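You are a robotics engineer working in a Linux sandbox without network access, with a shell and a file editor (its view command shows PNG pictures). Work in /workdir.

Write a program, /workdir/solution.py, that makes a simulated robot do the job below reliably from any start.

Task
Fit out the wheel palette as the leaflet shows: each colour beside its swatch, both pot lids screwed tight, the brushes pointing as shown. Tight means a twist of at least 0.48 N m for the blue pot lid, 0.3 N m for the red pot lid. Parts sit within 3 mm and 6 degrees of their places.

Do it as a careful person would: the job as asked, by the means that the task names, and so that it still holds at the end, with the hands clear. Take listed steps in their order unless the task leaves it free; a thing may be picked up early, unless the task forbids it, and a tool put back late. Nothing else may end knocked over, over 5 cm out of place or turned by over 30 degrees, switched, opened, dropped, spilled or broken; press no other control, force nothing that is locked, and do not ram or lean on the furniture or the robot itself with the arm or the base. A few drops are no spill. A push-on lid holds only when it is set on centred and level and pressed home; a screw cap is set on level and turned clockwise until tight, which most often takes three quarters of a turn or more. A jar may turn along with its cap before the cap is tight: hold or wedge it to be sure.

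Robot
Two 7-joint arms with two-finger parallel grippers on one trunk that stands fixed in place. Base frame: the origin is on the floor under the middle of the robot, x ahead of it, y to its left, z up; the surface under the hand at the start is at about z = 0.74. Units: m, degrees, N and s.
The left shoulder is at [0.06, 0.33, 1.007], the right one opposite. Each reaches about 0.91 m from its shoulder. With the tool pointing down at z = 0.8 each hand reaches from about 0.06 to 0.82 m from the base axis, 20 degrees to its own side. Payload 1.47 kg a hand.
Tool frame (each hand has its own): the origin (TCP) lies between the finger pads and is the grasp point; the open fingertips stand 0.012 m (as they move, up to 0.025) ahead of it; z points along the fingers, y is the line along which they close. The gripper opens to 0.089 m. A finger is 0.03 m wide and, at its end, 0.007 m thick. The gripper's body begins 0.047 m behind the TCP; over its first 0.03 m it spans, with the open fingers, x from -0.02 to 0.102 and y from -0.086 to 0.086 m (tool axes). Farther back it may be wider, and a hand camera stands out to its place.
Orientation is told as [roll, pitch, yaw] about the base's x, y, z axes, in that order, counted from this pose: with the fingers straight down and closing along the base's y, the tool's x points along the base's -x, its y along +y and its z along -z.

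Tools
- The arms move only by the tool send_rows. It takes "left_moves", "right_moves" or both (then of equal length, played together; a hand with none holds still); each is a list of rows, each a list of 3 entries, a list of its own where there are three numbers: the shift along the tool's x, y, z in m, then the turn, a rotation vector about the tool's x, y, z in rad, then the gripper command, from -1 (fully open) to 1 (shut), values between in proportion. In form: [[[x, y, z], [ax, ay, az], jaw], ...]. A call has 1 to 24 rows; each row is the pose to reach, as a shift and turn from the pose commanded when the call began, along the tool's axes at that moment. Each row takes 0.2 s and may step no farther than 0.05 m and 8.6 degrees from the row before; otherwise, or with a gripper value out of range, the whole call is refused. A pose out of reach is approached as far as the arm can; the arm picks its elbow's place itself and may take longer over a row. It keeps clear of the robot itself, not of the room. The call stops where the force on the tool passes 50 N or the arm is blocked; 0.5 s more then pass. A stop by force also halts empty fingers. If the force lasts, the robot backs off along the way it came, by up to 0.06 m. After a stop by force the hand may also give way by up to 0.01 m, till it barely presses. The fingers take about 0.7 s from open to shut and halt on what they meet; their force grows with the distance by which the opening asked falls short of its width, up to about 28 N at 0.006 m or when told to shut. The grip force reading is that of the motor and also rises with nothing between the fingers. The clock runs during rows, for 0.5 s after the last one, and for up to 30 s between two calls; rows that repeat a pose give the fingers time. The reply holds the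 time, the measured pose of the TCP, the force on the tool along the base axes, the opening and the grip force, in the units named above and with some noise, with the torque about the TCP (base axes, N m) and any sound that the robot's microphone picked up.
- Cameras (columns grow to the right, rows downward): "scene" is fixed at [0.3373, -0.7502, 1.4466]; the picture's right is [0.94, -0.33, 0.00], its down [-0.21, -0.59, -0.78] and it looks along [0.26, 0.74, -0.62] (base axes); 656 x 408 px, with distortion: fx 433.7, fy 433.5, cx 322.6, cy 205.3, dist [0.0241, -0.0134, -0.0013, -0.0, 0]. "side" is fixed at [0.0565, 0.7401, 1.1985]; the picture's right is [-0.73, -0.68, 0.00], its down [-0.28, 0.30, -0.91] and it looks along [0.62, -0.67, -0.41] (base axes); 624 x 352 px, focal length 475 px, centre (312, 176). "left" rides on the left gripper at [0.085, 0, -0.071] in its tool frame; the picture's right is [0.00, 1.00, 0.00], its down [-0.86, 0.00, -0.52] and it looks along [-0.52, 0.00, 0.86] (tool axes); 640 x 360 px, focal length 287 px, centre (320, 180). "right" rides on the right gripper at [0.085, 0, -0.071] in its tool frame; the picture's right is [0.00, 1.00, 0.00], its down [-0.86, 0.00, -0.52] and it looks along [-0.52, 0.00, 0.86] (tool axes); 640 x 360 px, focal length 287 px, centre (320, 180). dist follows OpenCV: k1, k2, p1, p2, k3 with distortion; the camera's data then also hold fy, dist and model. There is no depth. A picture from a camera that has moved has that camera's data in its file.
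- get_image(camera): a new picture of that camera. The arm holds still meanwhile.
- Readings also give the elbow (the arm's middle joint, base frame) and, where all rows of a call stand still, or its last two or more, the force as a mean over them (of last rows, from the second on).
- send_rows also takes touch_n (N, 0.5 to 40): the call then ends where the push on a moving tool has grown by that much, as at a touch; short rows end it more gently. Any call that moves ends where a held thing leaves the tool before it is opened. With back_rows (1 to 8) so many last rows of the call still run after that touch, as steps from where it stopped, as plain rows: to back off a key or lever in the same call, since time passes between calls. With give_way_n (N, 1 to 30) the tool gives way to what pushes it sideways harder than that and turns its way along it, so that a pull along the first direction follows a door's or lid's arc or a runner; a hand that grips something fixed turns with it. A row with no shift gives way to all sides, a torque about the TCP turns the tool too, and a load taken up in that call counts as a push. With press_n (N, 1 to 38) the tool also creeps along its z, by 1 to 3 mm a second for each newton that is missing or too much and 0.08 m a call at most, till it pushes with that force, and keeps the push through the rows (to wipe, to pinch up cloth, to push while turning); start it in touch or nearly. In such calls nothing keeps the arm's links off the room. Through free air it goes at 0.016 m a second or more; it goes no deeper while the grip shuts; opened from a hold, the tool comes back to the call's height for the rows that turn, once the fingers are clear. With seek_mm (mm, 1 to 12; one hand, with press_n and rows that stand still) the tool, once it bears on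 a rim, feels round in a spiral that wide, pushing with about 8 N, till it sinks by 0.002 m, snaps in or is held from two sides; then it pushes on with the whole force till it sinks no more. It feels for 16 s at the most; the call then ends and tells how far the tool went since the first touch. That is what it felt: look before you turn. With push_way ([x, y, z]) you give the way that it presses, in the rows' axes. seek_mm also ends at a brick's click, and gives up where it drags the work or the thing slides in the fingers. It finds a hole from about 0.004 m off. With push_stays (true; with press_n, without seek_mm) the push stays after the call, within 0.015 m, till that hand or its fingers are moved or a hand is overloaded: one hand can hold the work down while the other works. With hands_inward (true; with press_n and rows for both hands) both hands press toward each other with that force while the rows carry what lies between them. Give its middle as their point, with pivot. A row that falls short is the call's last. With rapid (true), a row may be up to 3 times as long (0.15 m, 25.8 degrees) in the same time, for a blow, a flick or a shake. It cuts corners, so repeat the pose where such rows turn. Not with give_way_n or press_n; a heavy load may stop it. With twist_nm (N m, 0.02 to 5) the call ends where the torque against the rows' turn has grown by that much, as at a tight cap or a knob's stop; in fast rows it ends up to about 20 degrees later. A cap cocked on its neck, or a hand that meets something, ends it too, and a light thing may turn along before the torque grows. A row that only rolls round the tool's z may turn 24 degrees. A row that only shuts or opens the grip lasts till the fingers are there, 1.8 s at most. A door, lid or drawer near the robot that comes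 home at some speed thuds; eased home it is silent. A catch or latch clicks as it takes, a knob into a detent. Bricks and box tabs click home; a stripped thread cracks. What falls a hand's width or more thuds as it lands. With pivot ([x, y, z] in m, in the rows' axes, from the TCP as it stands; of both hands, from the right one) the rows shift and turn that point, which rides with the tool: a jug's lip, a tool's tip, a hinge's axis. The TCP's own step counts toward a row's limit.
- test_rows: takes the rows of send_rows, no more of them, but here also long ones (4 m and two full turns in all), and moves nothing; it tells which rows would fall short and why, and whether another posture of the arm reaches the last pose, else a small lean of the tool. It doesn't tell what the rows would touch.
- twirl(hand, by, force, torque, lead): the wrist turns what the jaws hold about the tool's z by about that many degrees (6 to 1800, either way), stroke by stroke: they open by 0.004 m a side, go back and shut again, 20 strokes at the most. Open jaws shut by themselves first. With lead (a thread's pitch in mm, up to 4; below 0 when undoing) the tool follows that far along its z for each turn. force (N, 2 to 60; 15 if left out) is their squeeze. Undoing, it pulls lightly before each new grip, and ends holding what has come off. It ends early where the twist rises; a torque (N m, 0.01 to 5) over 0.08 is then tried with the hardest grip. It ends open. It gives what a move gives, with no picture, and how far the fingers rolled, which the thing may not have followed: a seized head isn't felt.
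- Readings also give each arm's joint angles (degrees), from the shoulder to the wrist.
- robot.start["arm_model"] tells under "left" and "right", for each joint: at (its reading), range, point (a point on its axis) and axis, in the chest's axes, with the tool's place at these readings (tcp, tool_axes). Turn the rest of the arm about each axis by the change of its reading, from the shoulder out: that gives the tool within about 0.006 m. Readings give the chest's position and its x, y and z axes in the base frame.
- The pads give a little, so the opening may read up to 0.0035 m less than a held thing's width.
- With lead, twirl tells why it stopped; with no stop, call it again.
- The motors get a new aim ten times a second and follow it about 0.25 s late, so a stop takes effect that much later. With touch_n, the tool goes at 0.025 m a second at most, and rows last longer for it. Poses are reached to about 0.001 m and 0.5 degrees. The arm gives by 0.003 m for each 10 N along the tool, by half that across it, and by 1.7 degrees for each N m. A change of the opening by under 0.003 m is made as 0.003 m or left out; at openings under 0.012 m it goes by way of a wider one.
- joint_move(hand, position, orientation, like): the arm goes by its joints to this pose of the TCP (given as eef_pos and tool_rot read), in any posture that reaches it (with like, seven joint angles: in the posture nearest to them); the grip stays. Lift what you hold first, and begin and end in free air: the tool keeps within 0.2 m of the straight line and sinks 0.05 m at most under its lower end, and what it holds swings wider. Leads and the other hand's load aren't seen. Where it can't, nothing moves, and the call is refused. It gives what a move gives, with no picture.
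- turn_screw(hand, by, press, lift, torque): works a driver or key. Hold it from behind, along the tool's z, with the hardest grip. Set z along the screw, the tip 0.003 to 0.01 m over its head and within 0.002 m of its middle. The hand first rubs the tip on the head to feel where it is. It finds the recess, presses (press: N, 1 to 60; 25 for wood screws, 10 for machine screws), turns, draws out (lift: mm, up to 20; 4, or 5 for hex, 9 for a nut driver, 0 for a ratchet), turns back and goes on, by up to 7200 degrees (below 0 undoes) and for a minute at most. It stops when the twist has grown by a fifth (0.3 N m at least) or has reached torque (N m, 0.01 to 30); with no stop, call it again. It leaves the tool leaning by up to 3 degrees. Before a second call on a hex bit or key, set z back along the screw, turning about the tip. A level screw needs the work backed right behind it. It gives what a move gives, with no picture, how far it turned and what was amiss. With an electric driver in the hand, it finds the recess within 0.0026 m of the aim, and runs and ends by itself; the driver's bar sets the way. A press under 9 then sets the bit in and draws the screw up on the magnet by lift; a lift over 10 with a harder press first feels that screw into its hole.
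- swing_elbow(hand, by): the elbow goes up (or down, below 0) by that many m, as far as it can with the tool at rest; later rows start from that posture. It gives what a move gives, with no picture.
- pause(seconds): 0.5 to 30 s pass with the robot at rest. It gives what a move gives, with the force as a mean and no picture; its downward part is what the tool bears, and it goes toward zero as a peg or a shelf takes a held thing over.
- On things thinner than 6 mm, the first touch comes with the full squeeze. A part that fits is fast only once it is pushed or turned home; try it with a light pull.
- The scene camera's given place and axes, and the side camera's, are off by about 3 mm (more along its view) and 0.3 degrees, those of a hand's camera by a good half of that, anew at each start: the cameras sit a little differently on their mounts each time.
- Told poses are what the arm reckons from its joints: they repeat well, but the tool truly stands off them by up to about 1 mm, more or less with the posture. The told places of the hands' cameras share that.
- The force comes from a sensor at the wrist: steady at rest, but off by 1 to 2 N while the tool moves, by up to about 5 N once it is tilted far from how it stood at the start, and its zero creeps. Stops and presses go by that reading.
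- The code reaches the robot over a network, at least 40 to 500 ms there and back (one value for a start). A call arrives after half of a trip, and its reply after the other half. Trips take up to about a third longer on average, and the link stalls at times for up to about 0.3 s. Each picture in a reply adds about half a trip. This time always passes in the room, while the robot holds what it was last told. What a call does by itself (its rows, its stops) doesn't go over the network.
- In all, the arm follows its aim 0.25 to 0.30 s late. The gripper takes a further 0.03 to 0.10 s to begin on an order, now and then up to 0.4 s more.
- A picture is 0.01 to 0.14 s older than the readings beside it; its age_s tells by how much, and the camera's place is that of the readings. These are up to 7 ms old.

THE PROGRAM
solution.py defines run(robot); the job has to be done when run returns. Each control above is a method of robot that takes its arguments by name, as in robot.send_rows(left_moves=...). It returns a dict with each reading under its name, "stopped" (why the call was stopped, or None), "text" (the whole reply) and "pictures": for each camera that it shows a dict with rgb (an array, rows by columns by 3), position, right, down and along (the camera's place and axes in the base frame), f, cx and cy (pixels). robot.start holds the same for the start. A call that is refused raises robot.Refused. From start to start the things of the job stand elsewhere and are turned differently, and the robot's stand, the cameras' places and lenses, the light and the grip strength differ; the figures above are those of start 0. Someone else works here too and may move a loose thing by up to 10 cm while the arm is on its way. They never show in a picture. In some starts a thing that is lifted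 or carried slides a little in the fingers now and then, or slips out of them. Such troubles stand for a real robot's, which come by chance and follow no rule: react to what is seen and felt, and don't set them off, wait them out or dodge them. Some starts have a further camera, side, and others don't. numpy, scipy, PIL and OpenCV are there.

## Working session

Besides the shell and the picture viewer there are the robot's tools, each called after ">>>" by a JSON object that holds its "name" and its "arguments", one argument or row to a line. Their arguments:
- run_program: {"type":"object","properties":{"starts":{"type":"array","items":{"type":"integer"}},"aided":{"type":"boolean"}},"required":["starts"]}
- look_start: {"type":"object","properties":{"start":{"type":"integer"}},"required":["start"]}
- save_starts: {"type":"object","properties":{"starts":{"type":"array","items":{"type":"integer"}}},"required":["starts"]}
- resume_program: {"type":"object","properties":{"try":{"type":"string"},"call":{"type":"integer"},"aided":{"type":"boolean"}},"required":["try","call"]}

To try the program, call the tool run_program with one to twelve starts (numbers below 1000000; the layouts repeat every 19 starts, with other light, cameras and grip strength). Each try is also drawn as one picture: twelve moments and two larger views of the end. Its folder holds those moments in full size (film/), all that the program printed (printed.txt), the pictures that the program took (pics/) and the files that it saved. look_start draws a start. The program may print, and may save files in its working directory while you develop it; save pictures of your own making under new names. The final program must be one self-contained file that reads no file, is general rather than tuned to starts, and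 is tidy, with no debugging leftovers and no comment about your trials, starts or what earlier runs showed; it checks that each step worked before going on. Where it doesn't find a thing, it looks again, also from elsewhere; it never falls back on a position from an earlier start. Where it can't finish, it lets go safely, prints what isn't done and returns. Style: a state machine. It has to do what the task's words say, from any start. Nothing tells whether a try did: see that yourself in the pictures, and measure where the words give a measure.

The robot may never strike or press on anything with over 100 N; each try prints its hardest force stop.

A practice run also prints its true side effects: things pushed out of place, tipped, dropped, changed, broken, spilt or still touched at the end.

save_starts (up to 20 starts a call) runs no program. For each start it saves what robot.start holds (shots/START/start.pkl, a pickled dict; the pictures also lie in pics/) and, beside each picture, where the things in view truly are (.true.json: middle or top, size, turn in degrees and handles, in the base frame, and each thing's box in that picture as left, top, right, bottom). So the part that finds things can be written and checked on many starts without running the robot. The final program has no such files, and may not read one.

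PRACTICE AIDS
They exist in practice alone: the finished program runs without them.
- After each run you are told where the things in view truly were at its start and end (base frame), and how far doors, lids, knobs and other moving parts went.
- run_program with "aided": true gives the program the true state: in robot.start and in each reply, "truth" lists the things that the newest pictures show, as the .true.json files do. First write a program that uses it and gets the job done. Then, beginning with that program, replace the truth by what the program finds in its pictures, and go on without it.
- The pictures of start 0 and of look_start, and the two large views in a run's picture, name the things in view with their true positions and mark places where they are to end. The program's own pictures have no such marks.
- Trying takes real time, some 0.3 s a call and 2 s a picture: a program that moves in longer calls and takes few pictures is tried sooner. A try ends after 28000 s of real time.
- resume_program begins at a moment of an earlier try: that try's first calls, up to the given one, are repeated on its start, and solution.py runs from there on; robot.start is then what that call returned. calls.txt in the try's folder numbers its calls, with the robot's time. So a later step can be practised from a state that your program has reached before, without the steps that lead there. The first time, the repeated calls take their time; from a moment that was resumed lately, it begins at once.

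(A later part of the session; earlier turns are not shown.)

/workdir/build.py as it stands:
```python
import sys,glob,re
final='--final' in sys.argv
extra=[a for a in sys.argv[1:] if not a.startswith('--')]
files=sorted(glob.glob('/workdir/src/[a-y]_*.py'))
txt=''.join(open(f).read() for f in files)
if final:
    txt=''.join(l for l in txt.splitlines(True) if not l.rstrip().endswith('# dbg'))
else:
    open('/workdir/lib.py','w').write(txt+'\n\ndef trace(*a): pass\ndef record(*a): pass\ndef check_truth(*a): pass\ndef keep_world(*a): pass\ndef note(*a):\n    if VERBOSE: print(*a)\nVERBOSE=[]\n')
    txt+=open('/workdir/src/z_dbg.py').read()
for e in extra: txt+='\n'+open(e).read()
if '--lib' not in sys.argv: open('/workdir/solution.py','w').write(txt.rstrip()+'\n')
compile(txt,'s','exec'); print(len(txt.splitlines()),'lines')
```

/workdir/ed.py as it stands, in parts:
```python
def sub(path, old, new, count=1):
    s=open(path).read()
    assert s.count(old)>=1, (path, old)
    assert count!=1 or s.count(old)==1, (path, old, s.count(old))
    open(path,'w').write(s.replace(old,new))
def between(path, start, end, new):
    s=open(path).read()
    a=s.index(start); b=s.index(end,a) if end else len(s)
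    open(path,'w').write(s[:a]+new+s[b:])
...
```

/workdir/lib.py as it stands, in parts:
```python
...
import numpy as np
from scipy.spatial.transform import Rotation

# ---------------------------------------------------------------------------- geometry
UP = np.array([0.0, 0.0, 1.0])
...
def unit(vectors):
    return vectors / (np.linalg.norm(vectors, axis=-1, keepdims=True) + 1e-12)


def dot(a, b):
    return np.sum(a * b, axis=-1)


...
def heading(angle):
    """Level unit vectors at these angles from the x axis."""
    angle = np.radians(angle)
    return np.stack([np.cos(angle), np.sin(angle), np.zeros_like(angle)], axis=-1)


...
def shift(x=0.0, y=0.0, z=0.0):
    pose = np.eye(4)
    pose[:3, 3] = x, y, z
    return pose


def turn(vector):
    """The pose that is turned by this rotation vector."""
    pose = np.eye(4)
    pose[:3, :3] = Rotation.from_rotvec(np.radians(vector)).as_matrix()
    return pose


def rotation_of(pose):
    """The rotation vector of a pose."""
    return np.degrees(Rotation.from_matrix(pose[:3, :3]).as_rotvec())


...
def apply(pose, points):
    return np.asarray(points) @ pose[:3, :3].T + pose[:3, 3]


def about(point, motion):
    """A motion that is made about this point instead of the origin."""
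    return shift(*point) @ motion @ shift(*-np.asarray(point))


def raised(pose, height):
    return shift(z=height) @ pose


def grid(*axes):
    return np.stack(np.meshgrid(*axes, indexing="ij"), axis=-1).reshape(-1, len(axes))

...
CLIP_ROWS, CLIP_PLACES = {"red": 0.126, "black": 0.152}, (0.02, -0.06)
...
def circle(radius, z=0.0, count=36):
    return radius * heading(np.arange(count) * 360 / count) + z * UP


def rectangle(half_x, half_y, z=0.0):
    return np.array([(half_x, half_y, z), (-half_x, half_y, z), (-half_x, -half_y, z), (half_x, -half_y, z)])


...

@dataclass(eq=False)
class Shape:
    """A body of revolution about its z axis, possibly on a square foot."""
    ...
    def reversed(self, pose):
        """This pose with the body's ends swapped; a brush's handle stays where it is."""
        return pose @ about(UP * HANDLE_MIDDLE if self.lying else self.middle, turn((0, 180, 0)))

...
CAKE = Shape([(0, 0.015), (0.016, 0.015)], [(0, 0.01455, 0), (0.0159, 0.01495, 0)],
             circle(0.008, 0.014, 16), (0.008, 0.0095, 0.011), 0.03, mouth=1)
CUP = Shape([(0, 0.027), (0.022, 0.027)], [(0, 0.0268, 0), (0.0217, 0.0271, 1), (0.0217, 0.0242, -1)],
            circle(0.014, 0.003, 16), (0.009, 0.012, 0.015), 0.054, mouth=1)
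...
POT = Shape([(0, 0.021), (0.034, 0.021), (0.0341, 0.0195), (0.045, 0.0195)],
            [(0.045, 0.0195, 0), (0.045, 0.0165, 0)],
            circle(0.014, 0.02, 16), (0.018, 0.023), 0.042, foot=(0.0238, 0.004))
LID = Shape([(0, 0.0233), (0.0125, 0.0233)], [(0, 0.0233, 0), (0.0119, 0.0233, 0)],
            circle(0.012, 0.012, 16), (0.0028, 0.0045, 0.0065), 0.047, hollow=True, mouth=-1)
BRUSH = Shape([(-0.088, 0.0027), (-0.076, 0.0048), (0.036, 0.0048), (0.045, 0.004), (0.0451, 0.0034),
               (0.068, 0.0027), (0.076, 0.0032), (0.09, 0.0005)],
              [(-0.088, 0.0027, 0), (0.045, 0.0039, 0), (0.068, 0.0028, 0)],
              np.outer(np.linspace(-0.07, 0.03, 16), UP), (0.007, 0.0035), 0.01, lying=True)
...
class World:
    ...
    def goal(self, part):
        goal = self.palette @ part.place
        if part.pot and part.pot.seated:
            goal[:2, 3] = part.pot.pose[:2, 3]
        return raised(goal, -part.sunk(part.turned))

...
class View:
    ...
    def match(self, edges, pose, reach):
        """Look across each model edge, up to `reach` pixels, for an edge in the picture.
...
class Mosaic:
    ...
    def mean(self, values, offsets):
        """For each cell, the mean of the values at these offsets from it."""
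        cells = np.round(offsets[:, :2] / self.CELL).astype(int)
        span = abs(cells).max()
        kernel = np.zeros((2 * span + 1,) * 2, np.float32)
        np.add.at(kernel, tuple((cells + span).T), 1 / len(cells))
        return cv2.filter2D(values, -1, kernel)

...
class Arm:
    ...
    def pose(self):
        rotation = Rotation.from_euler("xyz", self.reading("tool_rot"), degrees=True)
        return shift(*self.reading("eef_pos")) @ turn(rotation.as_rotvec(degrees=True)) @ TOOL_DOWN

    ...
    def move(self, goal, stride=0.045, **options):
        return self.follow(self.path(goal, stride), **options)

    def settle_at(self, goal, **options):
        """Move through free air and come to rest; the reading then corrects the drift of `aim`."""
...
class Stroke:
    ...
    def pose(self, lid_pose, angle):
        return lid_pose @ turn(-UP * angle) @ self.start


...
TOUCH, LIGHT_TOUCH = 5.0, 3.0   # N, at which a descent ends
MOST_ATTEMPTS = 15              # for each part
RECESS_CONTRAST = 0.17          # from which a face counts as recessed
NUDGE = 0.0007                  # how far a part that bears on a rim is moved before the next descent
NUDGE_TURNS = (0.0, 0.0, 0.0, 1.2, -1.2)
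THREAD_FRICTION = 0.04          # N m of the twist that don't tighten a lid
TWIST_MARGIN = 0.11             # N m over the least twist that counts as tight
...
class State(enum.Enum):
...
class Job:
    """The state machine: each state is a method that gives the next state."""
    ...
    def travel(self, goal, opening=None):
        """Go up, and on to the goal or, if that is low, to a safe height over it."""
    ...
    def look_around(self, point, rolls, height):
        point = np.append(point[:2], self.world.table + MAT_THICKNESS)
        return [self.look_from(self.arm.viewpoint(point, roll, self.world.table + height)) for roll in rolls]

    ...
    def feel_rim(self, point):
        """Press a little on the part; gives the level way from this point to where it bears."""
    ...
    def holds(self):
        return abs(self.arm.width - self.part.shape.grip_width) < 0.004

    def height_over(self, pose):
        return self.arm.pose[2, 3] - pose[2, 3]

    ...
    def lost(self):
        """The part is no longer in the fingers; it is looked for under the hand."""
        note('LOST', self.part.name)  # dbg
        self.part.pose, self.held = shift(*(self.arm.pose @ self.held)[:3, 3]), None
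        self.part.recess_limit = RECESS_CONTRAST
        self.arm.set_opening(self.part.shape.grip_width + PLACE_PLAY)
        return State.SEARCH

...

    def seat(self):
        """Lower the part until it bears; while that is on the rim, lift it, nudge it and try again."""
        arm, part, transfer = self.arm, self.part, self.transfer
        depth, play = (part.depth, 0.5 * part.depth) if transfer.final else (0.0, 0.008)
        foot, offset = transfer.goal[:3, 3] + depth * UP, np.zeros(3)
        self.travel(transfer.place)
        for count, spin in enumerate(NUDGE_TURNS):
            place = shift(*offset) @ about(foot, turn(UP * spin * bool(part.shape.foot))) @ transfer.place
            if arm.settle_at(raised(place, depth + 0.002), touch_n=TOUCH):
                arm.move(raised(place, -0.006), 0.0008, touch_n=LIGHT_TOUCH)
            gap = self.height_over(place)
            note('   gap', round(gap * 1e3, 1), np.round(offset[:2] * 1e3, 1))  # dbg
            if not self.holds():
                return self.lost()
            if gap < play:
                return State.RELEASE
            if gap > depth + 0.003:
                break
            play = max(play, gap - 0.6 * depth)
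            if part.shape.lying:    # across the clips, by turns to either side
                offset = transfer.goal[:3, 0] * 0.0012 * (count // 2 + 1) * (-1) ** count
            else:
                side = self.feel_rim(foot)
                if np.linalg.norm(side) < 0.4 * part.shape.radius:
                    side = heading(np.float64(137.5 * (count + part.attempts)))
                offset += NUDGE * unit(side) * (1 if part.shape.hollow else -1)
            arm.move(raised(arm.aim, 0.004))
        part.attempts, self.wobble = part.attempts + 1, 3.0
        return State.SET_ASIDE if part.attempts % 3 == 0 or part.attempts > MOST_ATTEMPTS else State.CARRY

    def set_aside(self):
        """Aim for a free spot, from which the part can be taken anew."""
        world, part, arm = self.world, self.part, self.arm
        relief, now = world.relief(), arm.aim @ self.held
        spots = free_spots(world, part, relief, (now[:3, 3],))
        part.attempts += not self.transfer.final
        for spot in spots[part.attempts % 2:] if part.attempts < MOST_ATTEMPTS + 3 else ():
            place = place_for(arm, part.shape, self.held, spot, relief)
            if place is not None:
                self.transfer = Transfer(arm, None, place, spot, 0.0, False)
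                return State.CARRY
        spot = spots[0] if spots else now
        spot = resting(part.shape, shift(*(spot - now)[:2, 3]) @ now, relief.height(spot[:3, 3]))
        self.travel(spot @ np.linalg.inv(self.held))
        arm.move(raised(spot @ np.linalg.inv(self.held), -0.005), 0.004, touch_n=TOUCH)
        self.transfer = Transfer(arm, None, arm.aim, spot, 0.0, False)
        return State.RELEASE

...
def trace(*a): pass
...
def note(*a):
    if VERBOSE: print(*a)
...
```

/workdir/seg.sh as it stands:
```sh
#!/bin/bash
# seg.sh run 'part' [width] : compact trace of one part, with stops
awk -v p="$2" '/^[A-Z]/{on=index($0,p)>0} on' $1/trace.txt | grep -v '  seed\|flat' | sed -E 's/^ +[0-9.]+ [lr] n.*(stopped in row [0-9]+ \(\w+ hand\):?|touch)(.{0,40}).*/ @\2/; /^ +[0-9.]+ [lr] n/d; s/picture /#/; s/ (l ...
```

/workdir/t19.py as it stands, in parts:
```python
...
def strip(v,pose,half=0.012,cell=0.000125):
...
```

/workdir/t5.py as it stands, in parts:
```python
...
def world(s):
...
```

```bash
cd /workdir && awk '/^[A-Z]/{on=index($0,"SEAT blue pot")>0} on' runs/019_start11/trace.txt | sed -E 's/ st0.*J [-0-9 ]*/ /; s/stopped in row.*/STOP/; s/ w0.*\{/ {/' | cut -c1-190 | head -64
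```

```text
SEAT blue pot
    461.5 r n3 [0.7444, -0.0775, 0.8448] [0.0, 9.9, -165.0] miss [-0.3  0.6 -0. ] 0.1 F[0.1, -0.1, 0.1] M[0.03, 0.05, -0.03] w0.04 27.6 
    463.8 r n3 [0.7447, -0.0782, 0.8138] [0.0, 9.9, -165.0] miss [-0.  -0.1 -0. ] 0.1 F[0.3, 0.0, 0.1] M[0.03, 0.07, -0.01] {'touch_n': 5.0}  
    465.9 r n20 [0.7456, -0.078, 0.8116] [0.0, 9.9, -165.0] miss [ 0.9  0.1 13.8] 0.1 F[0.2, 0.3, 1.0] M[-0.03, 0.03, -0.03] {'touch_n': 3.0} STOP
   gap 7.8 [0. 0.]
    467.1 r n3 [0.7457, -0.078, 0.8116] [0.0, 9.9, -165.0] miss [1.  0.1 0. ] 0.1 F[-0.1, 0.0, 0.6] M[-0.01, 0.02, -0.03] w0.04 28.1 
    468.5 r n4 [0.7453, -0.0778, 0.8115] [0.1, 10.2, -164.9] miss [0.6 0.3 2.1] 0.3 F[0.2, 0.8, 3.0] M[-0.04, -0.02, -0.01] w0.04 28.0 
   rim [0.3 0.8 2.4] [ 13. -24.   6.]
    469.3 r n1 [0.7449, -0.0781, 0.8129] [0.0, 9.8, -165.0] miss [ 0.2  0.  -0.5] 0.2 F[0.1, 0.0, 0.0] M[0.02, 0.05, -0.02] w0.04 27.3 
    470.5 r n3 [0.7452, -0.0778, 0.8134] [0.0, 9.9, -165.0] miss [ 0.8 -0.3 -0.4] 0.1 F[0.1, 0.2, -0.1] M[0.0, 0.05, -0.03] {'touch_n': 5.0}  
    472.4 r n20 [0.7452, -0.0776, 0.8115] [0.0, 9.9, -165.0] miss [ 0.8 -0.1 13.7] 0.1 F[0.1, 0.0, 1.1] M[0.01, 0.01, -0.04] {'touch_n': 3.0} STOP
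   gap 7.7 [-0.3  0.6]
    473.7 r n3 [0.7452, -0.0775, 0.8115] [0.0, 9.9, -165.0] miss [ 0.5  0.1 -0. ] 0.1 F[0.1, 0.0, 0.6] M[0.0, 0.04, -0.03] w0.04 27.6 
    475.1 r n4 [0.7452, -0.0775, 0.8114] [0.1, 10.1, -165.0] miss [0.5 0.1 2.1] 0.2 F[-0.4, -0.3, 3.0] M[-0.08, -0.01, -0.05] w0.04 27.8 
   rim [-0.5 -0.3  2.4] [ 29. -28.   3.]
    475.9 r n1 [0.7439, -0.077, 0.813] [0.0, 9.9, -165.0] miss [-0.8  0.6 -0.3] 0.1 F[0.1, 0.2, 0.2] M[0.0, 0.04, -0.03] w0.04 27.6 
    477.1 r n3 [0.7443, -0.0773, 0.8134] [0.0, 9.9, -165.0] miss [ 0.4 -0.3 -0.4] 0.1 F[0.2, 0.0, 0.2] M[0.02, 0.07, -0.02] {'touch_n': 5.0}  
    479.0 r n20 [0.7442, -0.0769, 0.8117] [0.0, 9.9, -165.0] miss [ 0.3  0.1 13.9] 0.1 F[0.3, 0.1, 1.1] M[0.03, 0.08, -0.03] {'touch_n': 3.0} STOP
   gap 7.9 [-0.8  1.1]
    480.2 r n3 [0.7442, -0.0769, 0.8118] [0.0, 9.9, -165.0] miss [0.2 0.2 0.1] 0.1 F[-0.1, 0.3, 0.6] M[0.0, 0.07, -0.03] w0.04 28.2 
    481.6 r n4 [0.7442, -0.0768, 0.8119] [0.0, 10.4, -165.1] miss [0.2 0.3 2.4] 0.4 F[1.2, 0.0, 3.2] M[0.07, 0.11, -0.04] w0.04 27.7 
   rim [ 1.3 -0.3  2.6] [-29.  28.  18.]
    482.6 r n1 [0.7436, -0.0767, 0.8133] [0.2, 10.3, -165.0] miss [-0.4  0.4 -0.2] 0.4 F[0.0, 0.0, -0.1] M[0.02, 0.03, -0.03] w0.04 27.6 
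    483.8 r n3 [0.7444, -0.0772, 0.8136] [0.2, 10.3, -164.2] miss [-0.   0.3 -0.2] 0.5 F[0.1, 0.0, 0.1] M[0.02, 0.05, -0.02] {'touch_n': 5.0}  
    485.7 r n20 [0.7446, -0.0774, 0.8118] [0.1, 10.2, -164.2] miss [ 0.2  0.1 14. ] 0.4 F[-0.2, 0.0, 0.9] M[0.02, 0.07, -0.02] {'touch_n': 3.0} STOP
   gap 8.0 [-0.3  0.6]
    486.9 r n3 [0.7447, -0.0774, 0.8118] [0.1, 10.2, -164.2] miss [ 0.3 -0.   0. ] 0.2 F[-0.1, 0.1, 0.6] M[0.03, 0.06, -0.02] w0.04 28.0 
    488.3 r n4 [0.745, -0.0773, 0.8117] [0.0, 10.3, -164.2] miss [0.6 0.1 2.1] 0.3 F[-0.2, -0.4, 3.1] M[0.1, 0.15, 0.0] w0.04 27.7 
   rim [-0.1 -0.5  2.5] [-35.  36.   6.]
    489.1 r n1 [0.7438, -0.0771, 0.8131] [0.2, 10.2, -164.2] miss [-0.6  0.3 -0.5] 0.2 F[0.3, 0.0, 0.2] M[0.02, 0.07, -0.02] w0.04 27.7 
    490.4 r n3 [0.7448, -0.0773, 0.8133] [-0.1, 9.8, -166.3] miss [-0.1  0.6 -0.5] 0.2 F[0.1, 0.1, 0.1] M[0.0, 0.05, -0.02] {'touch_n': 5.0}  
    492.4 r n20 [0.7451, -0.0776, 0.8118] [-0.2, 10.0, -166.3] miss [ 0.2  0.3 14. ] 0.2 F[-0.2, 0.2, 0.8] M[-0.02, 0.02, -0.03] {'touch_n': 3.0} STOP
   gap 8.0 [0.2 0.1]
    493.7 r n3 [0.7452, -0.0775, 0.8118] [-0.2, 10.1, -166.3] miss [ 0.3  0.2 -0. ] 0.2 F[-0.1, -0.1, 0.5] M[0.01, 0.03, -0.02] w0.04 27.6 
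    495.1 r n4 [0.7456, -0.0774, 0.8118] [-0.2, 10.2, -166.3] miss [0.7 0.3 2.2] 0.3 F[-0.3, 0.3, 3.1] M[-0.07, -0.04, -0.02] w0.04 27.6 
   rim [-0.2  0.4  2.6] [ 30. -35.   8.]
    496.1 r n1 [0.7449, -0.078, 0.8131] [-0.2, 10.0, -166.3] miss [ 0.  -0.3 -0.5] 0.2 F[0.0, 0.0, 0.2] M[0.02, 0.04, -0.02] w0.04 28.0 
SEAT blue pot
    501.1 r n3 [0.7451, -0.0779, 0.8443] [-0.2, 10.1, -165.3] miss [ 0.   0.2 -0.5] 0.5 F[-0.1, 0.0, -0.2] M[0.02, 0.02, -0.03] w0.04 27.9 
    503.3 r n3 [0.7453, -0.0781, 0.8144] [0.2, 9.7, -165.2] miss [0.2 0.  0.6] 0.2 F[0.2, 0.1, 0.0] M[0.02, 0.05, -0.02] {'touch_n': 5.0}  
    505.5 r n20 [0.746, -0.0783, 0.8116] [0.2, 9.8, -165.2] miss [ 0.9 -0.2 13. ] 0.2 F[0.3, 0.1, 1.1] M[0.03, 0.01, -0.03] {'touch_n': 3.0} STOP
   gap 7.8 [0. 0.]
    506.7 r n3 [0.746, -0.0783, 0.8116] [0.2, 9.8, -165.2] miss [ 0.9 -0.2 -0. ] 0.2 F[0.2, 0.1, 0.8] M[0.02, 0.02, -0.02] w0.04 28.0 
    508.1 r n4 [0.746, -0.0785, 0.8115] [0.0, 9.9, -165.2] miss [ 0.9 -0.4  2.1] 0.3 F[-0.1, 0.8, 3.4] M[-0.03, -0.05, -0.01] w0.04 28.2 
   rim [-0.3  0.7  2.6] [ 31. -28.  11.]
    509.0 r n1 [0.7453, -0.0787, 0.8127] [-0.1, 9.6, -165.2] miss [ 0.2 -0.6 -0.7] 0.2 F[0.1, 0.0, -0.1] M[0.02, 0.05, -0.02] w0.04 27.3 
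    510.3 r n3 [0.7444, -0.0783, 0.814] [-0.1, 9.7, -165.2] miss [-0.1 -0.7  0.2] 0.2 F[0.1, 0.0, 0.0] M[0.02, 0.04, -0.03] {'touch_n': 5.0}  
    512.2 r n20 [0.7452, -0.0778, 0.8115] [0.0, 9.7, -165.2] miss [ 0.7 -0.1 12.9] 0.1 F[0.0, 0.1, 1.1] M[-0.05, 0.04, -0.03] {'touch_n': 3.0} STOP
   gap 7.7 [-0.5  0.5]
    513.4 r n3 [0.7453, -0.0775, 0.8115] [0.0, 9.7, -165.2] miss [0.8 0.4 0. ] 0.1 F[0.0, 0.1, 0.7] M[-0.02, 0.04, -0.03] w0.04 27.4 
    514.8 r n4 [0.7457, -0.0774, 0.8114] [0.1, 9.9, -165.2] miss [1.2 0.5 2.1] 0.3 F[-0.2, -0.1, 2.9] M[-0.07, 0.01, -0.03] w0.04 27.6 
   rim [-0.2 -0.2  2.2] [ 18. -18.  -0.]
    515.6 r n1 [0.7453, -0.0775, 0.8139] [-0.1, 9.7, -165.2] miss [0.8 0.4 0.6] 0.1 F[-0.1, 0.3, 0.2] M[-0.03, 0.02, -0.03] w0.04 28.0 
    516.9 r n3 [0.7441, -0.0772, 0.8141] [-0.1, 9.7, -165.2] miss [ 0.  -0.1  0.3] 0.2 F[0.0, 0.4, 0.0] M[-0.03, 0.02, -0.03] {'touch_n': 5.0}  
    518.8 r n20 [0.7447, -0.077, 0.8114] [-0.1, 9.6, -165.2] miss [ 0.6  0.1 12.8] 0.2 F[0.3, 0.2, 0.7] M[0.03, 0.05, -0.04] {'touch_n': 3.0} STOP
   gap 7.6 [-1.  1.]
    520.0 r n3 [0.7446, -0.077, 0.8114] [-0.1, 9.7, -165.2] miss [ 0.5  0.2 -0. ] 0.1 F[-0.1, 0.2, 0.7] M[0.01, 0.05, -0.03] w0.04 27.8 
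    521.4 r n4 [0.7449, -0.077, 0.8113] [-0.2, 9.7, -165.2] miss [0.8 0.2 2.1] 0.2 F[-0.4, -0.3, 2.9] M[0.09, 0.12, 0.0] w0.04 27.6 
   rim [-0.3 -0.5  2.2] [-27.  45.   7.]
    522.2 r n1 [0.7446, -0.0772, 0.8131] [0.0, 9.7, -165.2] miss [ 0.5 -0.  -0.1] 0.1 F[0.0, 0.2, 0.3] M[0.0, 0.04, -0.03] w0.04 28.3 
    523.5 r n3 [0.7448, -0.0777, 0.8135] [-0.1, 9.7, -164.2] miss [ 0.4  0.  -0.3] 0.1 F[0.0, 0.2, 0.1] M[0.0, 0.02, -0.02] {'touch_n': 5.0}  
    525.5 r n20 [0.7451, -0.0774, 0.8115] [0.0, 9.7, -164.2] miss [ 0.7  0.3 13.7] 0.1 F[-0.2, -0.1, 1.1] M[0.01, 0.02, -0.03] {'touch_n': 3.0} STOP
   gap 7.7 [-0.7  0.4]
    526.7 r n3 [0.7452, -0.0774, 0.8115] [0.0, 9.7, -164.2] miss [ 0.7  0.3 -0. ] 0.1 F[0.0, 0.1, 0.4] M[0.0, 0.04, -0.02] w0.04 27.4 
```

```bash
cd /workdir && ls runs | tr '\n' ' '; echo; grep -c seek old/src_v*/f_job.py; grep -l seek runs/*/trace.txt | tr '\n' ' '; echo; for f in $(grep -l seek runs/*/trace.txt | head -6); do echo == $f; awk '/^[A-Z]/{p=$0} /seek/{print p, $0}' $f | sed -E 's/ +[0-9.]+ [lr] n[0-9]+ .*miss/ miss/; s/ M\[.*J[ 0-9-]*\{/ {/; s/ M\[[^{]*\{[^}]*\}//' | cut -c1-260 | head -8; done
```

```text
002_start0 003_start0 004_start0 005_start0 006_start0 009_start0 010_start2 010_start8 011_start0 011_start11 011_start12 011_start13 011_start16 011_start17 011_start20 011_start23 011_start28 011_start44 012_start0 012_start3 013_start11 013_start16 013_start3 013_start8 014_start0 014_start7 015_start12 015_start13 015_start17 015_start18 015_start2 015_start20 015_start23 015_start28 015_start44 015_start5 016_start1 016_start10 016_start14 016_start4 016_start6 016_start9 017_start6 018_start6 019_start11 019_start16 019_start17 019_start2 019_start23 019_start31 019_start46 019_start6 
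old/src_v1/f_job.py:2
old/src_v2/f_job.py:0
old/src_v3/f_job.py:0
old/src_v4/f_job.py:0
runs/012_start0/trace.txt runs/012_start3/trace.txt 
== runs/012_start0/trace.txt
SEAT purple cake miss [ 1.9  0.6 -5.9] 0.6 F[-0.3, 0.8, 1.0] stopped in row 3 (left hand): it sank and bears again, or is held from two sides; the commanded pose is now the measured one {'the left tool went since the first touch': [0.0009, 0.0016, -0.0058]}
SEAT purple cake    seek gap -2.4 [1.9 0.6]
SEAT grey cake miss [-0.4  3.3 -5.7] 0.3 F[-0.2, 0.2, 0.6] stopped in row 3 (left hand): it sank and bears again, or is held from two sides; the commanded pose is now the measured one {'the left tool went since the first touch': [-0.0018, 0.0041, -0.0059]}
SEAT grey cake    seek gap -2.7 [-0.4  3.3]
SEAT beige cake miss [ 1.1  3.  -5.9] 0.6 F[0.6, 0.7, 0.8] stopped in row 3 (left hand): it sank and bears again, or is held from two sides; the commanded pose is now the measured one {'the left tool went since the first touch': [-0.0002, 0.0038, -0.0057]}
SEAT beige cake    seek gap -2.6 [1.1 3. ]
SEAT blue pot miss [ 1.1  0.  -2.9] 3.5 F[1.6, 2.9, 6.3]  {'the right tool went since the first touch': [0.0004, 0.0, -0.0032]}
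SEAT blue pot    seek gap 4.8 [1.1 0. ]
== runs/012_start3/trace.txt
SEAT pink cake miss [-1.5 -1.8 -3.5] 1.3 F[-0.1, -0.7, 0.4] stopped in row 3 (right hand): it sank and bears again, or is held from two sides; the commanded pose is now the measured one {'the right tool went since the first touch': [-0.0022, -0.0014, 0.0003]}
SEAT pink cake    seek gap 0.1 [-1.5 -1.8]
SEAT mixing cup miss [-1.4 -0.  -3. ] 1.6 F[-12.3, -3.4, 11.0]  {'the right tool went since the first touch': [-0.0012, -0.0002, -0.003]}
SEAT mixing cup    seek gap 1.2 [-1.4 -0. ]
SEAT mixing cup miss [-8.4 -4.1 -0.9] 1.5 F[4.8, 3.8, 3.0]  {'the left tool went since the first touch': [-0.0082, -0.0029, -0.0009]}
SEAT mixing cup    seek gap 3.6 [-8.4 -4.1]
SEAT blue pot miss [-3.6 -4.  -4.1] 1.7 F[0.4, 0.0, 0.4] stopped in row 3 (right hand): it sank and bears again, or is held from two sides; the commanded pose is now the measured one {'the right tool went since the first touch': [-0.0047, -0.0041, -0.0032]}
SEAT blue pot    seek gap 2.8 [-3.6 -4. ]
```

```bash
cd /workdir && cat > t29.py <<'E'
import re,glob,numpy as np
rows=[]
for run in sorted(glob.glob('runs/019*')+glob.glob('runs/015*')):
    cur='';prev=None;last=None
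    for l in open(run+'/trace.txt'):
        if l[:1].isupper(): cur=l.strip()
        m=re.match(r'\s+[\d.]+ ([lr]) n(\d+) \[(.*?)\] \[(.*?)\] miss \[(.*?)\]',l)
        if m: prev,last=last,(m[1],np.array(eval(m[3])),np.array(m[5].split(),float),'touch_n\': 3' in l)
        g=re.match(r'\s+gap (\S+)',l)
        if g and cur.startswith('SEAT') and last[3]:
            s,p,miss,_=last; sh=np.array([0.06,0.33 if s=='l' else -0.33]); out=(p[:2]-sh); d=np.linalg.norm(out); out/=d
            t=np.array([-out[1],out[0]])
            rows.append((cur.split()[-1],s,d,miss[:2]@out,miss[:2]@t,prev[2][:2]@out,prev[2][:2]@t,float(g[1])))
for kind in('cake','cup','pot','lid','roll','brush'):
  for s in 'lr':
    for hit in (0,1):
        R=np.array([r[2:] for r in rows if r[0]==kind and r[1]==s and (r[-1]>3)==hit])
        if len(R)>2: print(kind,s,'rim' if hit else 'in ',len(R),'d %.2f'%R[:,0].mean(),'end',R[:,1:3].mean(0).round(2),R[:,1:3].std(0).round(2),'hover',R[:,3:5].mean(0).round(2),R[:,3:5].std(0).round(2))
E
python t29.py
```

```text
cake l in  170 d 0.66 end [0.19 0.06] [0.27 0.27] hover [-0.09  0.05] [0.3  0.35]
cake l rim 38 d 0.65 end [0.08 0.11] [0.31 0.26] hover [ 0.08 -0.02] [0.34 0.32]
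cake r in  69 d 0.64 end [0.21 0.  ] [0.28 0.28] hover [-0.08 -0.03] [0.32 0.28]
cake r rim 17 d 0.62 end [0.2  0.08] [0.26 0.34] hover [0.32 0.02] [0.3  0.38]
cup r in  18 d 0.65 end [ 0.14 -0.06] [0.28 0.3 ] hover [-0.15 -0.11] [0.34 0.29]
pot r in  39 d 0.59 end [0.3  0.04] [0.31 0.23] hover [0.   0.06] [0.33 0.33]
pot r rim 87 d 0.62 end [ 0.34 -0.01] [0.33 0.34] hover [0.05 0.  ] [0.3  0.36]
lid r in  37 d 0.61 end [ 0.09 -0.05] [0.29 0.27] hover [ 0.04 -0.01] [0.35 0.28]
lid r rim 14 d 0.59 end [0.09 0.06] [0.4  0.34] hover [-0.03  0.03] [0.44 0.39]
roll l in  3 d 0.68 end [ 0.32 -0.34] [0.5  0.12] hover [ 0.14 -0.04] [0.18 0.01]
roll r in  15 d 0.60 end [ 0.15 -0.01] [0.28 0.31] hover [-0.02 -0.04] [0.25 0.34]
brush r in  36 d 0.58 end [ 0.2  -0.08] [0.27 0.36] hover [-0.13 -0.07] [0.28 0.36]
```

```bash
cd /workdir && cat ed.py && cat > e1.py <<'E'
from ed import *
sub(A,"from scipy.spatial.transform import Rotation\n","from scipy.ndimage import gaussian_filter\nfrom scipy.spatial.transform import Rotation\nfrom scipy.special import expit\n")
sub(P,'''@dataclass
class Stroke:''','''class Seating:
    """How far a seat may lie from where it was seen; each touch on its rim rules some offsets out.

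    An offset is a shift along the palette's x and y, and a turn.
    """
    CLEARANCE = 0.0005

    def __init__(self, shape):
        if shape.lying:     # the points at which the part may bear, and the ways in which they then overlap
            self.points, self.ways = grid([0.0], np.repeat(CLIP_PLACES, 2), [0.0]), heading(np.arange(4) * 180)
        elif shape.foot:
            self.points = np.repeat(rectangle(shape.foot[0], shape.foot[0]), 2, axis=0)
            self.ways = heading(np.arange(1, 9) // 2 * 90)
        else:
            self.points, self.ways = circle(shape.radius, count=16), circle(-1 if shape.hollow else 1, count=16)
        steps, spins = np.linspace(-0.003, 0.003, 31), np.linspace(-2, 2, 9) if shape.foot else [0.0]
        self.offsets, self.layout = grid(steps, steps, spins), (len(steps), len(steps), len(spins))
        self.odds = (1 + np.sum((self.offsets / (0.0016, 0.0016, 1.2)) ** 2, axis=1)) ** -3

    def likeliest(self):
        return self.offsets[gaussian_filter(self.odds.reshape(self.layout), (2, 2, 1), mode="constant").argmax()]

    def touched(self, offset, lever):
        """At this offset the part bore on the rim, about where the lever points."""
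        motions = np.column_stack([self.ways[:, :2], np.radians(np.cross(self.points, self.ways)[:, 2])])
        bears = expit(((offset - self.offsets) @ motions.T - self.CLEARANCE) / 0.00015)
        nearness = np.exp(-0.5 * dot(self.points - lever, self.points - lever) / 0.012 ** 2)
        self.odds *= np.max(bears * (nearness / nearness.max() + 0.1), axis=1)


@dataclass
class Stroke:''')
between(F,'''    def seat(self):''','''    def set_aside(self):''','''    def seat(self):
        """Lower the part until it bears; while that is on the rim, lift it and try the likeliest other offset."""
        arm, part, transfer = self.arm, self.part, self.transfer
        depth, play = (part.depth, 0.5 * part.depth) if transfer.final else (0.0, 0.008)
        foot, axes = transfer.goal[:3, 3] + depth * UP, self.world.palette[:3, :3]
        seating, drift = Seating(part.shape), np.zeros(3)
        self.travel(transfer.place)
        for _ in range(MOST_DESCENTS):
            aim = seating.likeliest() - drift
            place = shift(*axes[:, :2] @ aim[:2]) @ about(foot, turn(UP * aim[2])) @ transfer.place
            if arm.settle_at(raised(place, depth + 0.002), touch_n=TOUCH):
                arm.move(raised(place, -0.006), 0.0008, touch_n=LIGHT_TOUCH)
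            gap, moved = self.height_over(place), arm.pose @ np.linalg.inv(transfer.place)
            offset = np.append((apply(moved, foot + (gap - depth) * -UP) - foot) @ axes[:, :2], rotation_of(moved)[2])
            note('   gap', round(gap * 1e3, 1), np.round(offset * (1e3, 1e3, 1), 1))  # dbg
            if not self.holds():
                return self.lost()
            if gap < play:
                return State.RELEASE
            if gap > depth + 0.003:
                break
            play, drift = max(play, gap - 0.6 * depth), 0.6 * drift + 0.4 * (offset - aim) * (1, 1, 0)
            seating.touched(offset, np.zeros(3) if part.shape.lying else self.feel_rim(foot) @ axes)
            arm.move(raised(arm.aim, 0.004))
        part.attempts, self.wobble = part.attempts + 1, 3.0
        return State.SET_ASIDE if part.attempts % 3 == 0 or part.attempts > MOST_ATTEMPTS else State.CARRY

''')
sub(F,'''NUDGE = 0.0007                  # how far a part that bears on a rim is moved before the next descent
NUDGE_TURNS = (0.0, 0.0, 0.0, 1.2, -1.2)
''','')
sub(F,'''MOST_ATTEMPTS = 15              # for each part
''','''MOST_ATTEMPTS = 15              # for each part
MOST_DESCENTS = 7               # in each attempt to seat it
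''')
E
python e1.py && python build.py --lib && cat > t30.py <<'E'
from lib import *
import time
rng=np.random.default_rng(0)
def sim(shape,new,sig,c):
    true=rng.normal(0,1,3)*(sig,sig,0.4*bool(shape.foot)); bias=rng.normal(0,1,3)*(.0003,.0003,0)
    S=Seating(shape); drift=np.zeros(3); off=np.zeros(3)
    M=np.column_stack([S.ways[:,:2],np.radians(np.cross(S.points,S.ways)[:,2])])
    for k in range(7):
        aim=S.likeliest()-drift if new else off+(0,0,[0,0,0,1.2,-1.2,0,0][k]*bool(shape.foot))
        at=aim+bias+rng.normal(0,1,3)*(.00025,.00025,.15*bool(shape.foot))
        ov=(at-true)@M.T-c
        if ov.max()<0: return k+1
        lever=S.points[rng.choice(np.flatnonzero(ov>0))]+rng.normal(0,.006,3)*(1,1,0)
        drift=.6*drift+.4*(at-aim)*(1,1,0)
        S.touched(at,lever*(not shape.lying))
        if shape.lying: off=np.array([.0012*(k//2+1)*(-1)**k,0,0])
        else: off=off-0.0007*unit(lever)*(-1 if shape.hollow else 1)
    return 9
for name,shape,c in(('pot',POT,.0005),('pot',POT,.0004),('cake',CAKE,.0006),('lid',LID,.0008),('brush',BRUSH,.00075)):
  for sig in(.0005,.001):
    for new in(0,1):
        t=time.time(); R=np.array([sim(shape,new,sig,c) for _ in range(300)])
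        print(name,c,sig,'new' if new else 'old',[round(float((R<=k).mean()),2) for k in(1,2,3,5,7)],round(time.time()-t,1))
E
export OMP_NUM_THREADS=1 OPENBLAS_NUM_THREADS=1; python t30.py
```

```text
def sub(path, old, new, count=1):
    s=open(path).read()
    assert s.count(old)>=1, (path, old)
    assert count!=1 or s.count(old)==1, (path, old, s.count(old))
    open(path,'w').write(s.replace(old,new))
def between(path, start, end, new):
    s=open(path).read()
    a=s.index(start); b=s.index(end,a) if end else len(s)
    open(path,'w').write(s[:a]+new+s[b:])
A,B,C,D,P,F=['/workdir/src/'+n for n in ('a_base.py','b_kit.py','c_vision.py','d_arm.py','e_plan.py','f_job.py')]
1846 lines
pot 0.0005 0.0005 old [0.2, 0.38, 0.51, 0.55, 0.69] 2.3
pot 0.0005 0.0005 new [0.16, 0.33, 0.49, 0.74, 0.87] 1.9
pot 0.0005 0.001 old [0.07, 0.17, 0.24, 0.27, 0.48] 2.4
pot 0.0005 0.001 new [0.06, 0.15, 0.27, 0.54, 0.71] 2.5
pot 0.0004 0.0005 old [0.11, 0.21, 0.29, 0.3, 0.42] 2.4
pot 0.0004 0.0005 new [0.13, 0.26, 0.35, 0.49, 0.63] 2.4
pot 0.0004 0.001 old [0.03, 0.08, 0.16, 0.17, 0.33] 2.8
pot 0.0004 0.001 new [0.03, 0.11, 0.19, 0.34, 0.45] 2.9
cake 0.0006 0.0005 old [0.39, 0.69, 0.88, 0.97, 0.99] 0.1
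cake 0.0006 0.0005 new [0.36, 0.67, 0.87, 0.99, 1.0] 0.2
cake 0.0006 0.001 old [0.14, 0.34, 0.53, 0.81, 0.94] 0.2
cake 0.0006 0.001 new [0.17, 0.37, 0.57, 0.85, 0.97] 0.3
lid 0.0008 0.0005 old [0.52, 0.84, 0.95, 0.99, 1.0] 0.1
lid 0.0008 0.0005 new [0.54, 0.87, 0.98, 1.0, 1.0] 0.1
lid 0.0008 0.001 old [0.24, 0.53, 0.72, 0.93, 0.99] 0.2
lid 0.0008 0.001 new [0.24, 0.52, 0.75, 0.97, 0.99] 0.2
brush 0.00075 0.0005 old [0.82, 0.88, 0.98, 0.98, 0.98] 0.1
brush 0.00075 0.0005 new [0.75, 0.97, 0.99, 1.0, 1.0] 0.1
brush 0.00075 0.001 old [0.48, 0.69, 0.91, 0.97, 0.97] 0.1
brush 0.00075 0.001 new [0.55, 0.78, 0.86, 0.95, 0.98] 0.1
```

```bash
cd /workdir && cat > e2.py <<'E'
from ed import *
sub(F,"offset = np.append((apply(moved, foot + (gap - depth) * -UP) - foot) @ axes[:, :2], rotation_of(moved)[2])","offset = np.append((apply(moved, transfer.goal[:3, 3]) - foot) @ axes[:, :2], rotation_of(moved)[2])")
E
python e2.py; for s in 23:'red pot' 23:'tape roll' 11:beige 2:orange 31:'red cake' 46:brush 16:pink; do echo == $s; ./seg.sh runs/019_start${s%%:*} "${s#*:}" 200; done
```

```text
== 23:red pot
APPROACH| #60| sight .8 -.4 .7 .6| plan right 1 .3 5 5
CARRY| @ the held thing left the tool; the comma
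SEARCH| #61| #62| #63| found .7241 -.4914 .7707 0 .61 0
APPROACH| #64| sight .79 . .3 .7| plan right 1 .2 0 0
ALIGN| #65| held .67 -.3 .3 -. -. .3 .77 .3 .3 -.3 -.8 .6| recess None .17| pal .86 .2 -.2 .01
SEAT| @ the force on the tool changed by as muc| gap .1 . .
CHECK| #66| pal .89 -.2 .1 .01| sight .69 .4 .1 .3
== 23:tape roll
APPROACH| #75| sight .84 .3 .1 .7| TRUTH .6 -.3 .2 t 0 0| plan right 1 .0 0 0
CARRY| @ the held thing left the tool; the comma
SEARCH| #76| #77| #78| found .6197 -.4333 .7572 0 .84 0
APPROACH| #79| sight .87 . .1 .6| TRUTH .7 -1.2 .2 t 0 0| plan right 1 .0 0 0
ALIGN| #80| held .75 -.1 .1 . -. . .77 -.4 .1 .3 -.5 . | TRUTH .8 -.6 -.3 t 0 0| recess None .17| pal .89 -.1 -.2 -.02
SEAT| @ the force on the tool changed by as muc| gap -.2 . .
CHECK| #81| pal .83 .1 -. .01| sight .82 .2 -.3 .4| TRUTH . -.5 .2 t 0 0
== 11:beige
APPROACH cake| #52| sight cake .91 .8 -.6 1.3| TRUTH .1 .4 .1 t 19 20| plan left 0 8.4 16 30
ALIGN cake| #53| held .65 -.1 -.5 . -.4 -. .81 4. -.5 -8. -11.5 . | TRUTH -.9 2.7 .3 t 12 1
ALIGN cake| #54| held .75 -.8 . -. .1 -. .84 -1.8 -.1 .6 9.4 -. | TRUTH -.1 1.4 -.8 t 0 11
SEAT cake| @ the force on the tool changed by as muc| gap 1.6 . .
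APPROACH cake| #55| sight cake .83 1. -3.2 1.2
SEARCH cake| #56| #57| #58| pal .84 .4 -.1 .03| found cake .6639 .2167 .756 0 .86 0
APPROACH cake| #59| sight cake .82 .1 . 1.1| TRUTH -.1 -.3 . t 0 0| plan left 1 .0 0 0
ALIGN cake| #60| held .84 -.3 .3 -. . -. .85 -.2 .3 -.2 .2 -. | TRUTH -.4 .1 . t 0 0| recess .78 .0| pal .9 -.3 .2 -.04
SEAT cake| @ the force on the tool changed by as muc| gap -.0 . .
CHECK cake| #61| pal .87 .2 .1 .0| sight cake .85 .4 -. 1.1| TRUTH -.3 -.1 . t 0 0
== 2:orange
APPROACH cake| #18| sight cake .88 -.7 -.6 .8| TRUTH -.1 .3 .9 t 27 27| plan left 0 8.7 9 35
ALIGN cake| #19| held .88 .2 .1 . . -. .89 2.3 .1 -6. -2.1 -. | TRUTH .1 1.6 -.3 t 0 2
SEAT cake| @ the force on the tool changed by as muc| gap -.1 . .
APPROACH cake| #20| sight cake .13 .3 .1 4.5
SEARCH cake| #21| #22| #23| pal .82 .4 -.8 -.1| found cake .6349 .0064 .7562 0 .79 0
APPROACH cake| #24| sight cake .81 -.2 .1 .4| TRUTH -.2 1.4 .2 t 0 0| plan right 1 .1 0 0
ALIGN cake| #25| held .75 .3 .2 . -. . .79 -.1 .2 .6 -.4 . | TRUTH .5 1.6 -. t 0 0| recess .57 .0| pal .74 -.1 1.4 .07
SEAT cake| @ the force on the tool changed by as muc| gap -.1 . .
CHECK cake| #26| pal .67 -.3 -.3 -.0| sight cake .8 .4 .3 .3| TRUTH .2 1.1 .2 t 0 0
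== 31:red cake
APPROACH| #25| sight .82 .8 .1 1.5| TRUTH -.3 -. 1.4 t 29 27| plan left 0 14.3 16 45
ALIGN| #26| held .85 -.7 .4 -. -.3 . .89 -1.8 .4 .3 9.9 -. | TRUTH -.3 .4 .8 t 0 2
SEAT| @ the force on the tool changed by as muc| gap 1.6 . .
APPROACH| #27| sight .78 1.4 .4 .5| TRUTH .7 .5 . t 0 0| plan right 1 .1 0 0
ALIGN| #28| held .85 .6 .2 . -. . .86 .4 .2 .2 -.1 . | TRUTH -.1 .2 -.7 t 0 0| recess .44 .0| pal .82 -.1 -.2 -.08
SEAT| @ the force on the tool changed by as muc| gap 3.8 . .| rim -2. -.7 3.2 4. 7. 4.| @ the force on the tool changed by as muc| gap .1 -.4 -.6
CHECK| #29| pal .82 . .3 .01| sight .85 .1 .1 .9| TRUTH . 1.2 . t 0 0
== 46:brush
APPROACH black| #77| sight black .67 -. . .5| plan right 1 2.3 10 14
ALIGN black| #78| held .69 .3 -.3 . | recess None .0| pal .78 -1.1 -.8 -.02
SEAT black| @ the force on the tool changed by as muc| gap 2.3 . .
CHECK black| #79| pal .75 -.2 .1 -.0| sight black .74 .4 -.5 .7
APPROACH red| #80| sight red .75 -.7 -.2 .8| plan right 1 1.4 10 11
ALIGN red| #81| held .4 .7 -.2 -. | recess None .0| pal .77 -.2 -.2 .09
SEAT red| @ the force on the tool changed by as muc| gap 2.4 . .
CHECK red| #82| pal .78 -.2 . .04| sight red .64 -.7 .8 .8
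INSPECT red| #83| #84| #85| pal .9 .3 .2 -.07| sight red .76 .1 .2 .9| sight black .77 .1 .3 .6
FINISH red|
== 16:pink
APPROACH cake| #26| sight cake .83 -.2 -1.8 .2| TRUTH -.4 .4 .6 t 22 23| plan right 1 .8 22 0
ALIGN cake| #27| held .61 -1.1 .1 -. .9 . .64 -.4 .1 -1.1 1. -.| TRUTH -. -.4 1.7 t 1 4| recess .31 .0| pal .84 .1 -1.8 -.05
SEAT cake| @ the force on the tool changed by as muc| gap 1.9 . .
CHECK cake| #28| pal .85 -.2 -.3 -.0| sight cake .72 .4 . .3| TRUTH -.3 -1.1 .1 t 0 0
```

View /workdir/runs/019_start46/film.png

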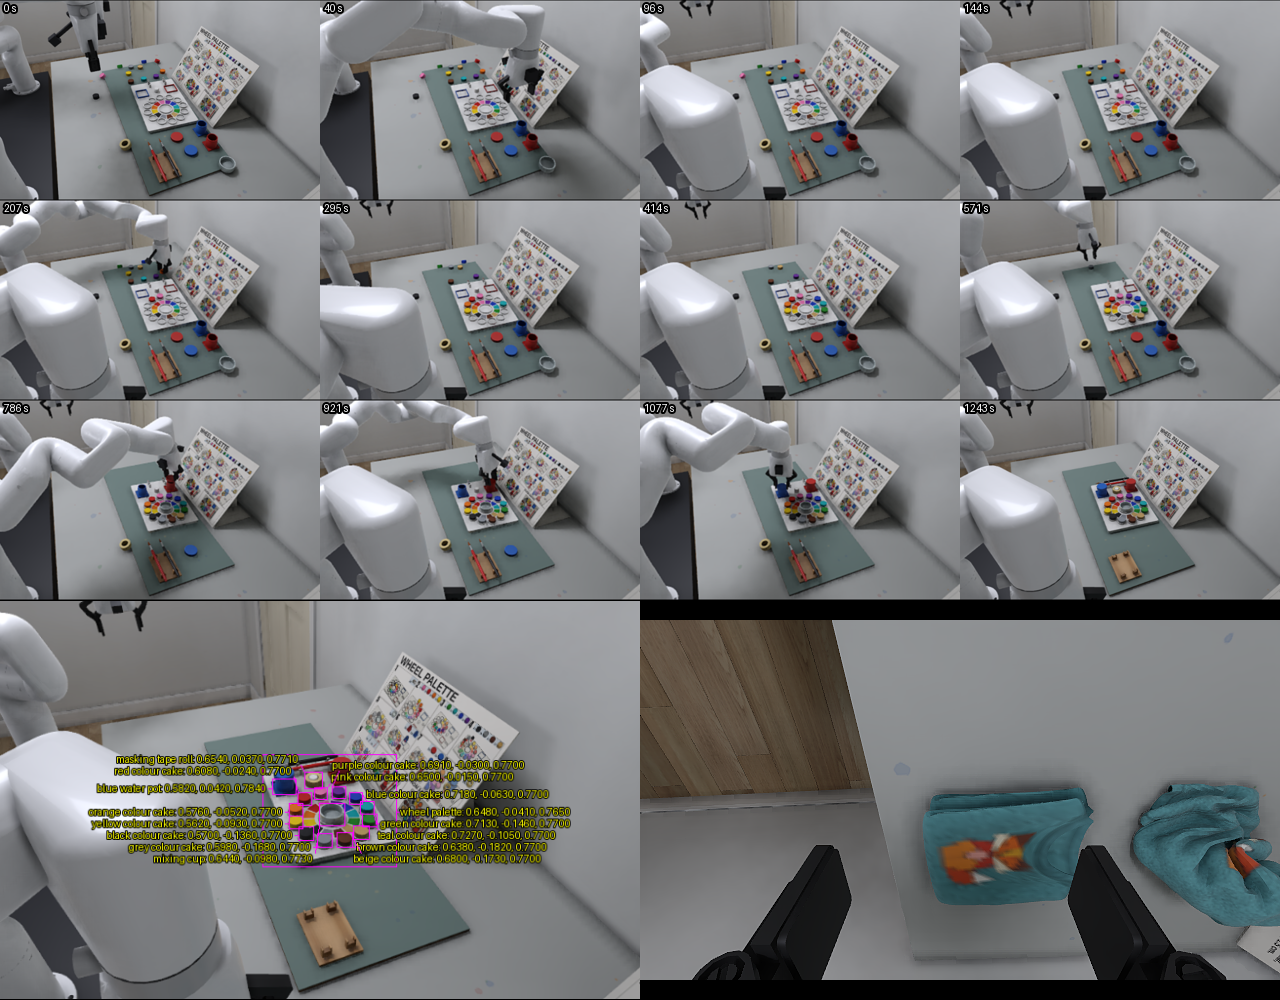

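```bash
cd /workdir && cat > x_flip.py <<'E'
# practice only: has some parts turned over first, and puts an error into the seats
def prepare(job):
    rng = np.random.default_rng(int(abs(job.arms[0].pose[:3, 3]).sum() * 1e6) + 1)
    cakes = [p for p in job.world.parts if p.shape is CAKE]
    flip = [cakes[k] for k in rng.choice(12, 2, replace=False)] + [p for p in job.world.parts if p.shape in (CUP, LID)]
    work = flip + [p for p in job.world.parts if p.shape is POT]
    survey = Job.survey
    def flipping(self):
        state = survey(self)
        for p in self.world.parts:
            if p not in work:
                p.attempts = 99
            if p in flip and p.pose is not None:
                p.pose = p.shape.reversed(p.pose)
        note('   flips', [p.name for p in flip])
        return state
    Job.survey = flipping
    Job.inspect = lambda self: (self.look_around(self.world.palette[:3, 3], (40, 130, 220), 0.2), State.FINISH)[1]
E
python build.py x_flip.py
```

```text
1865 lines
```

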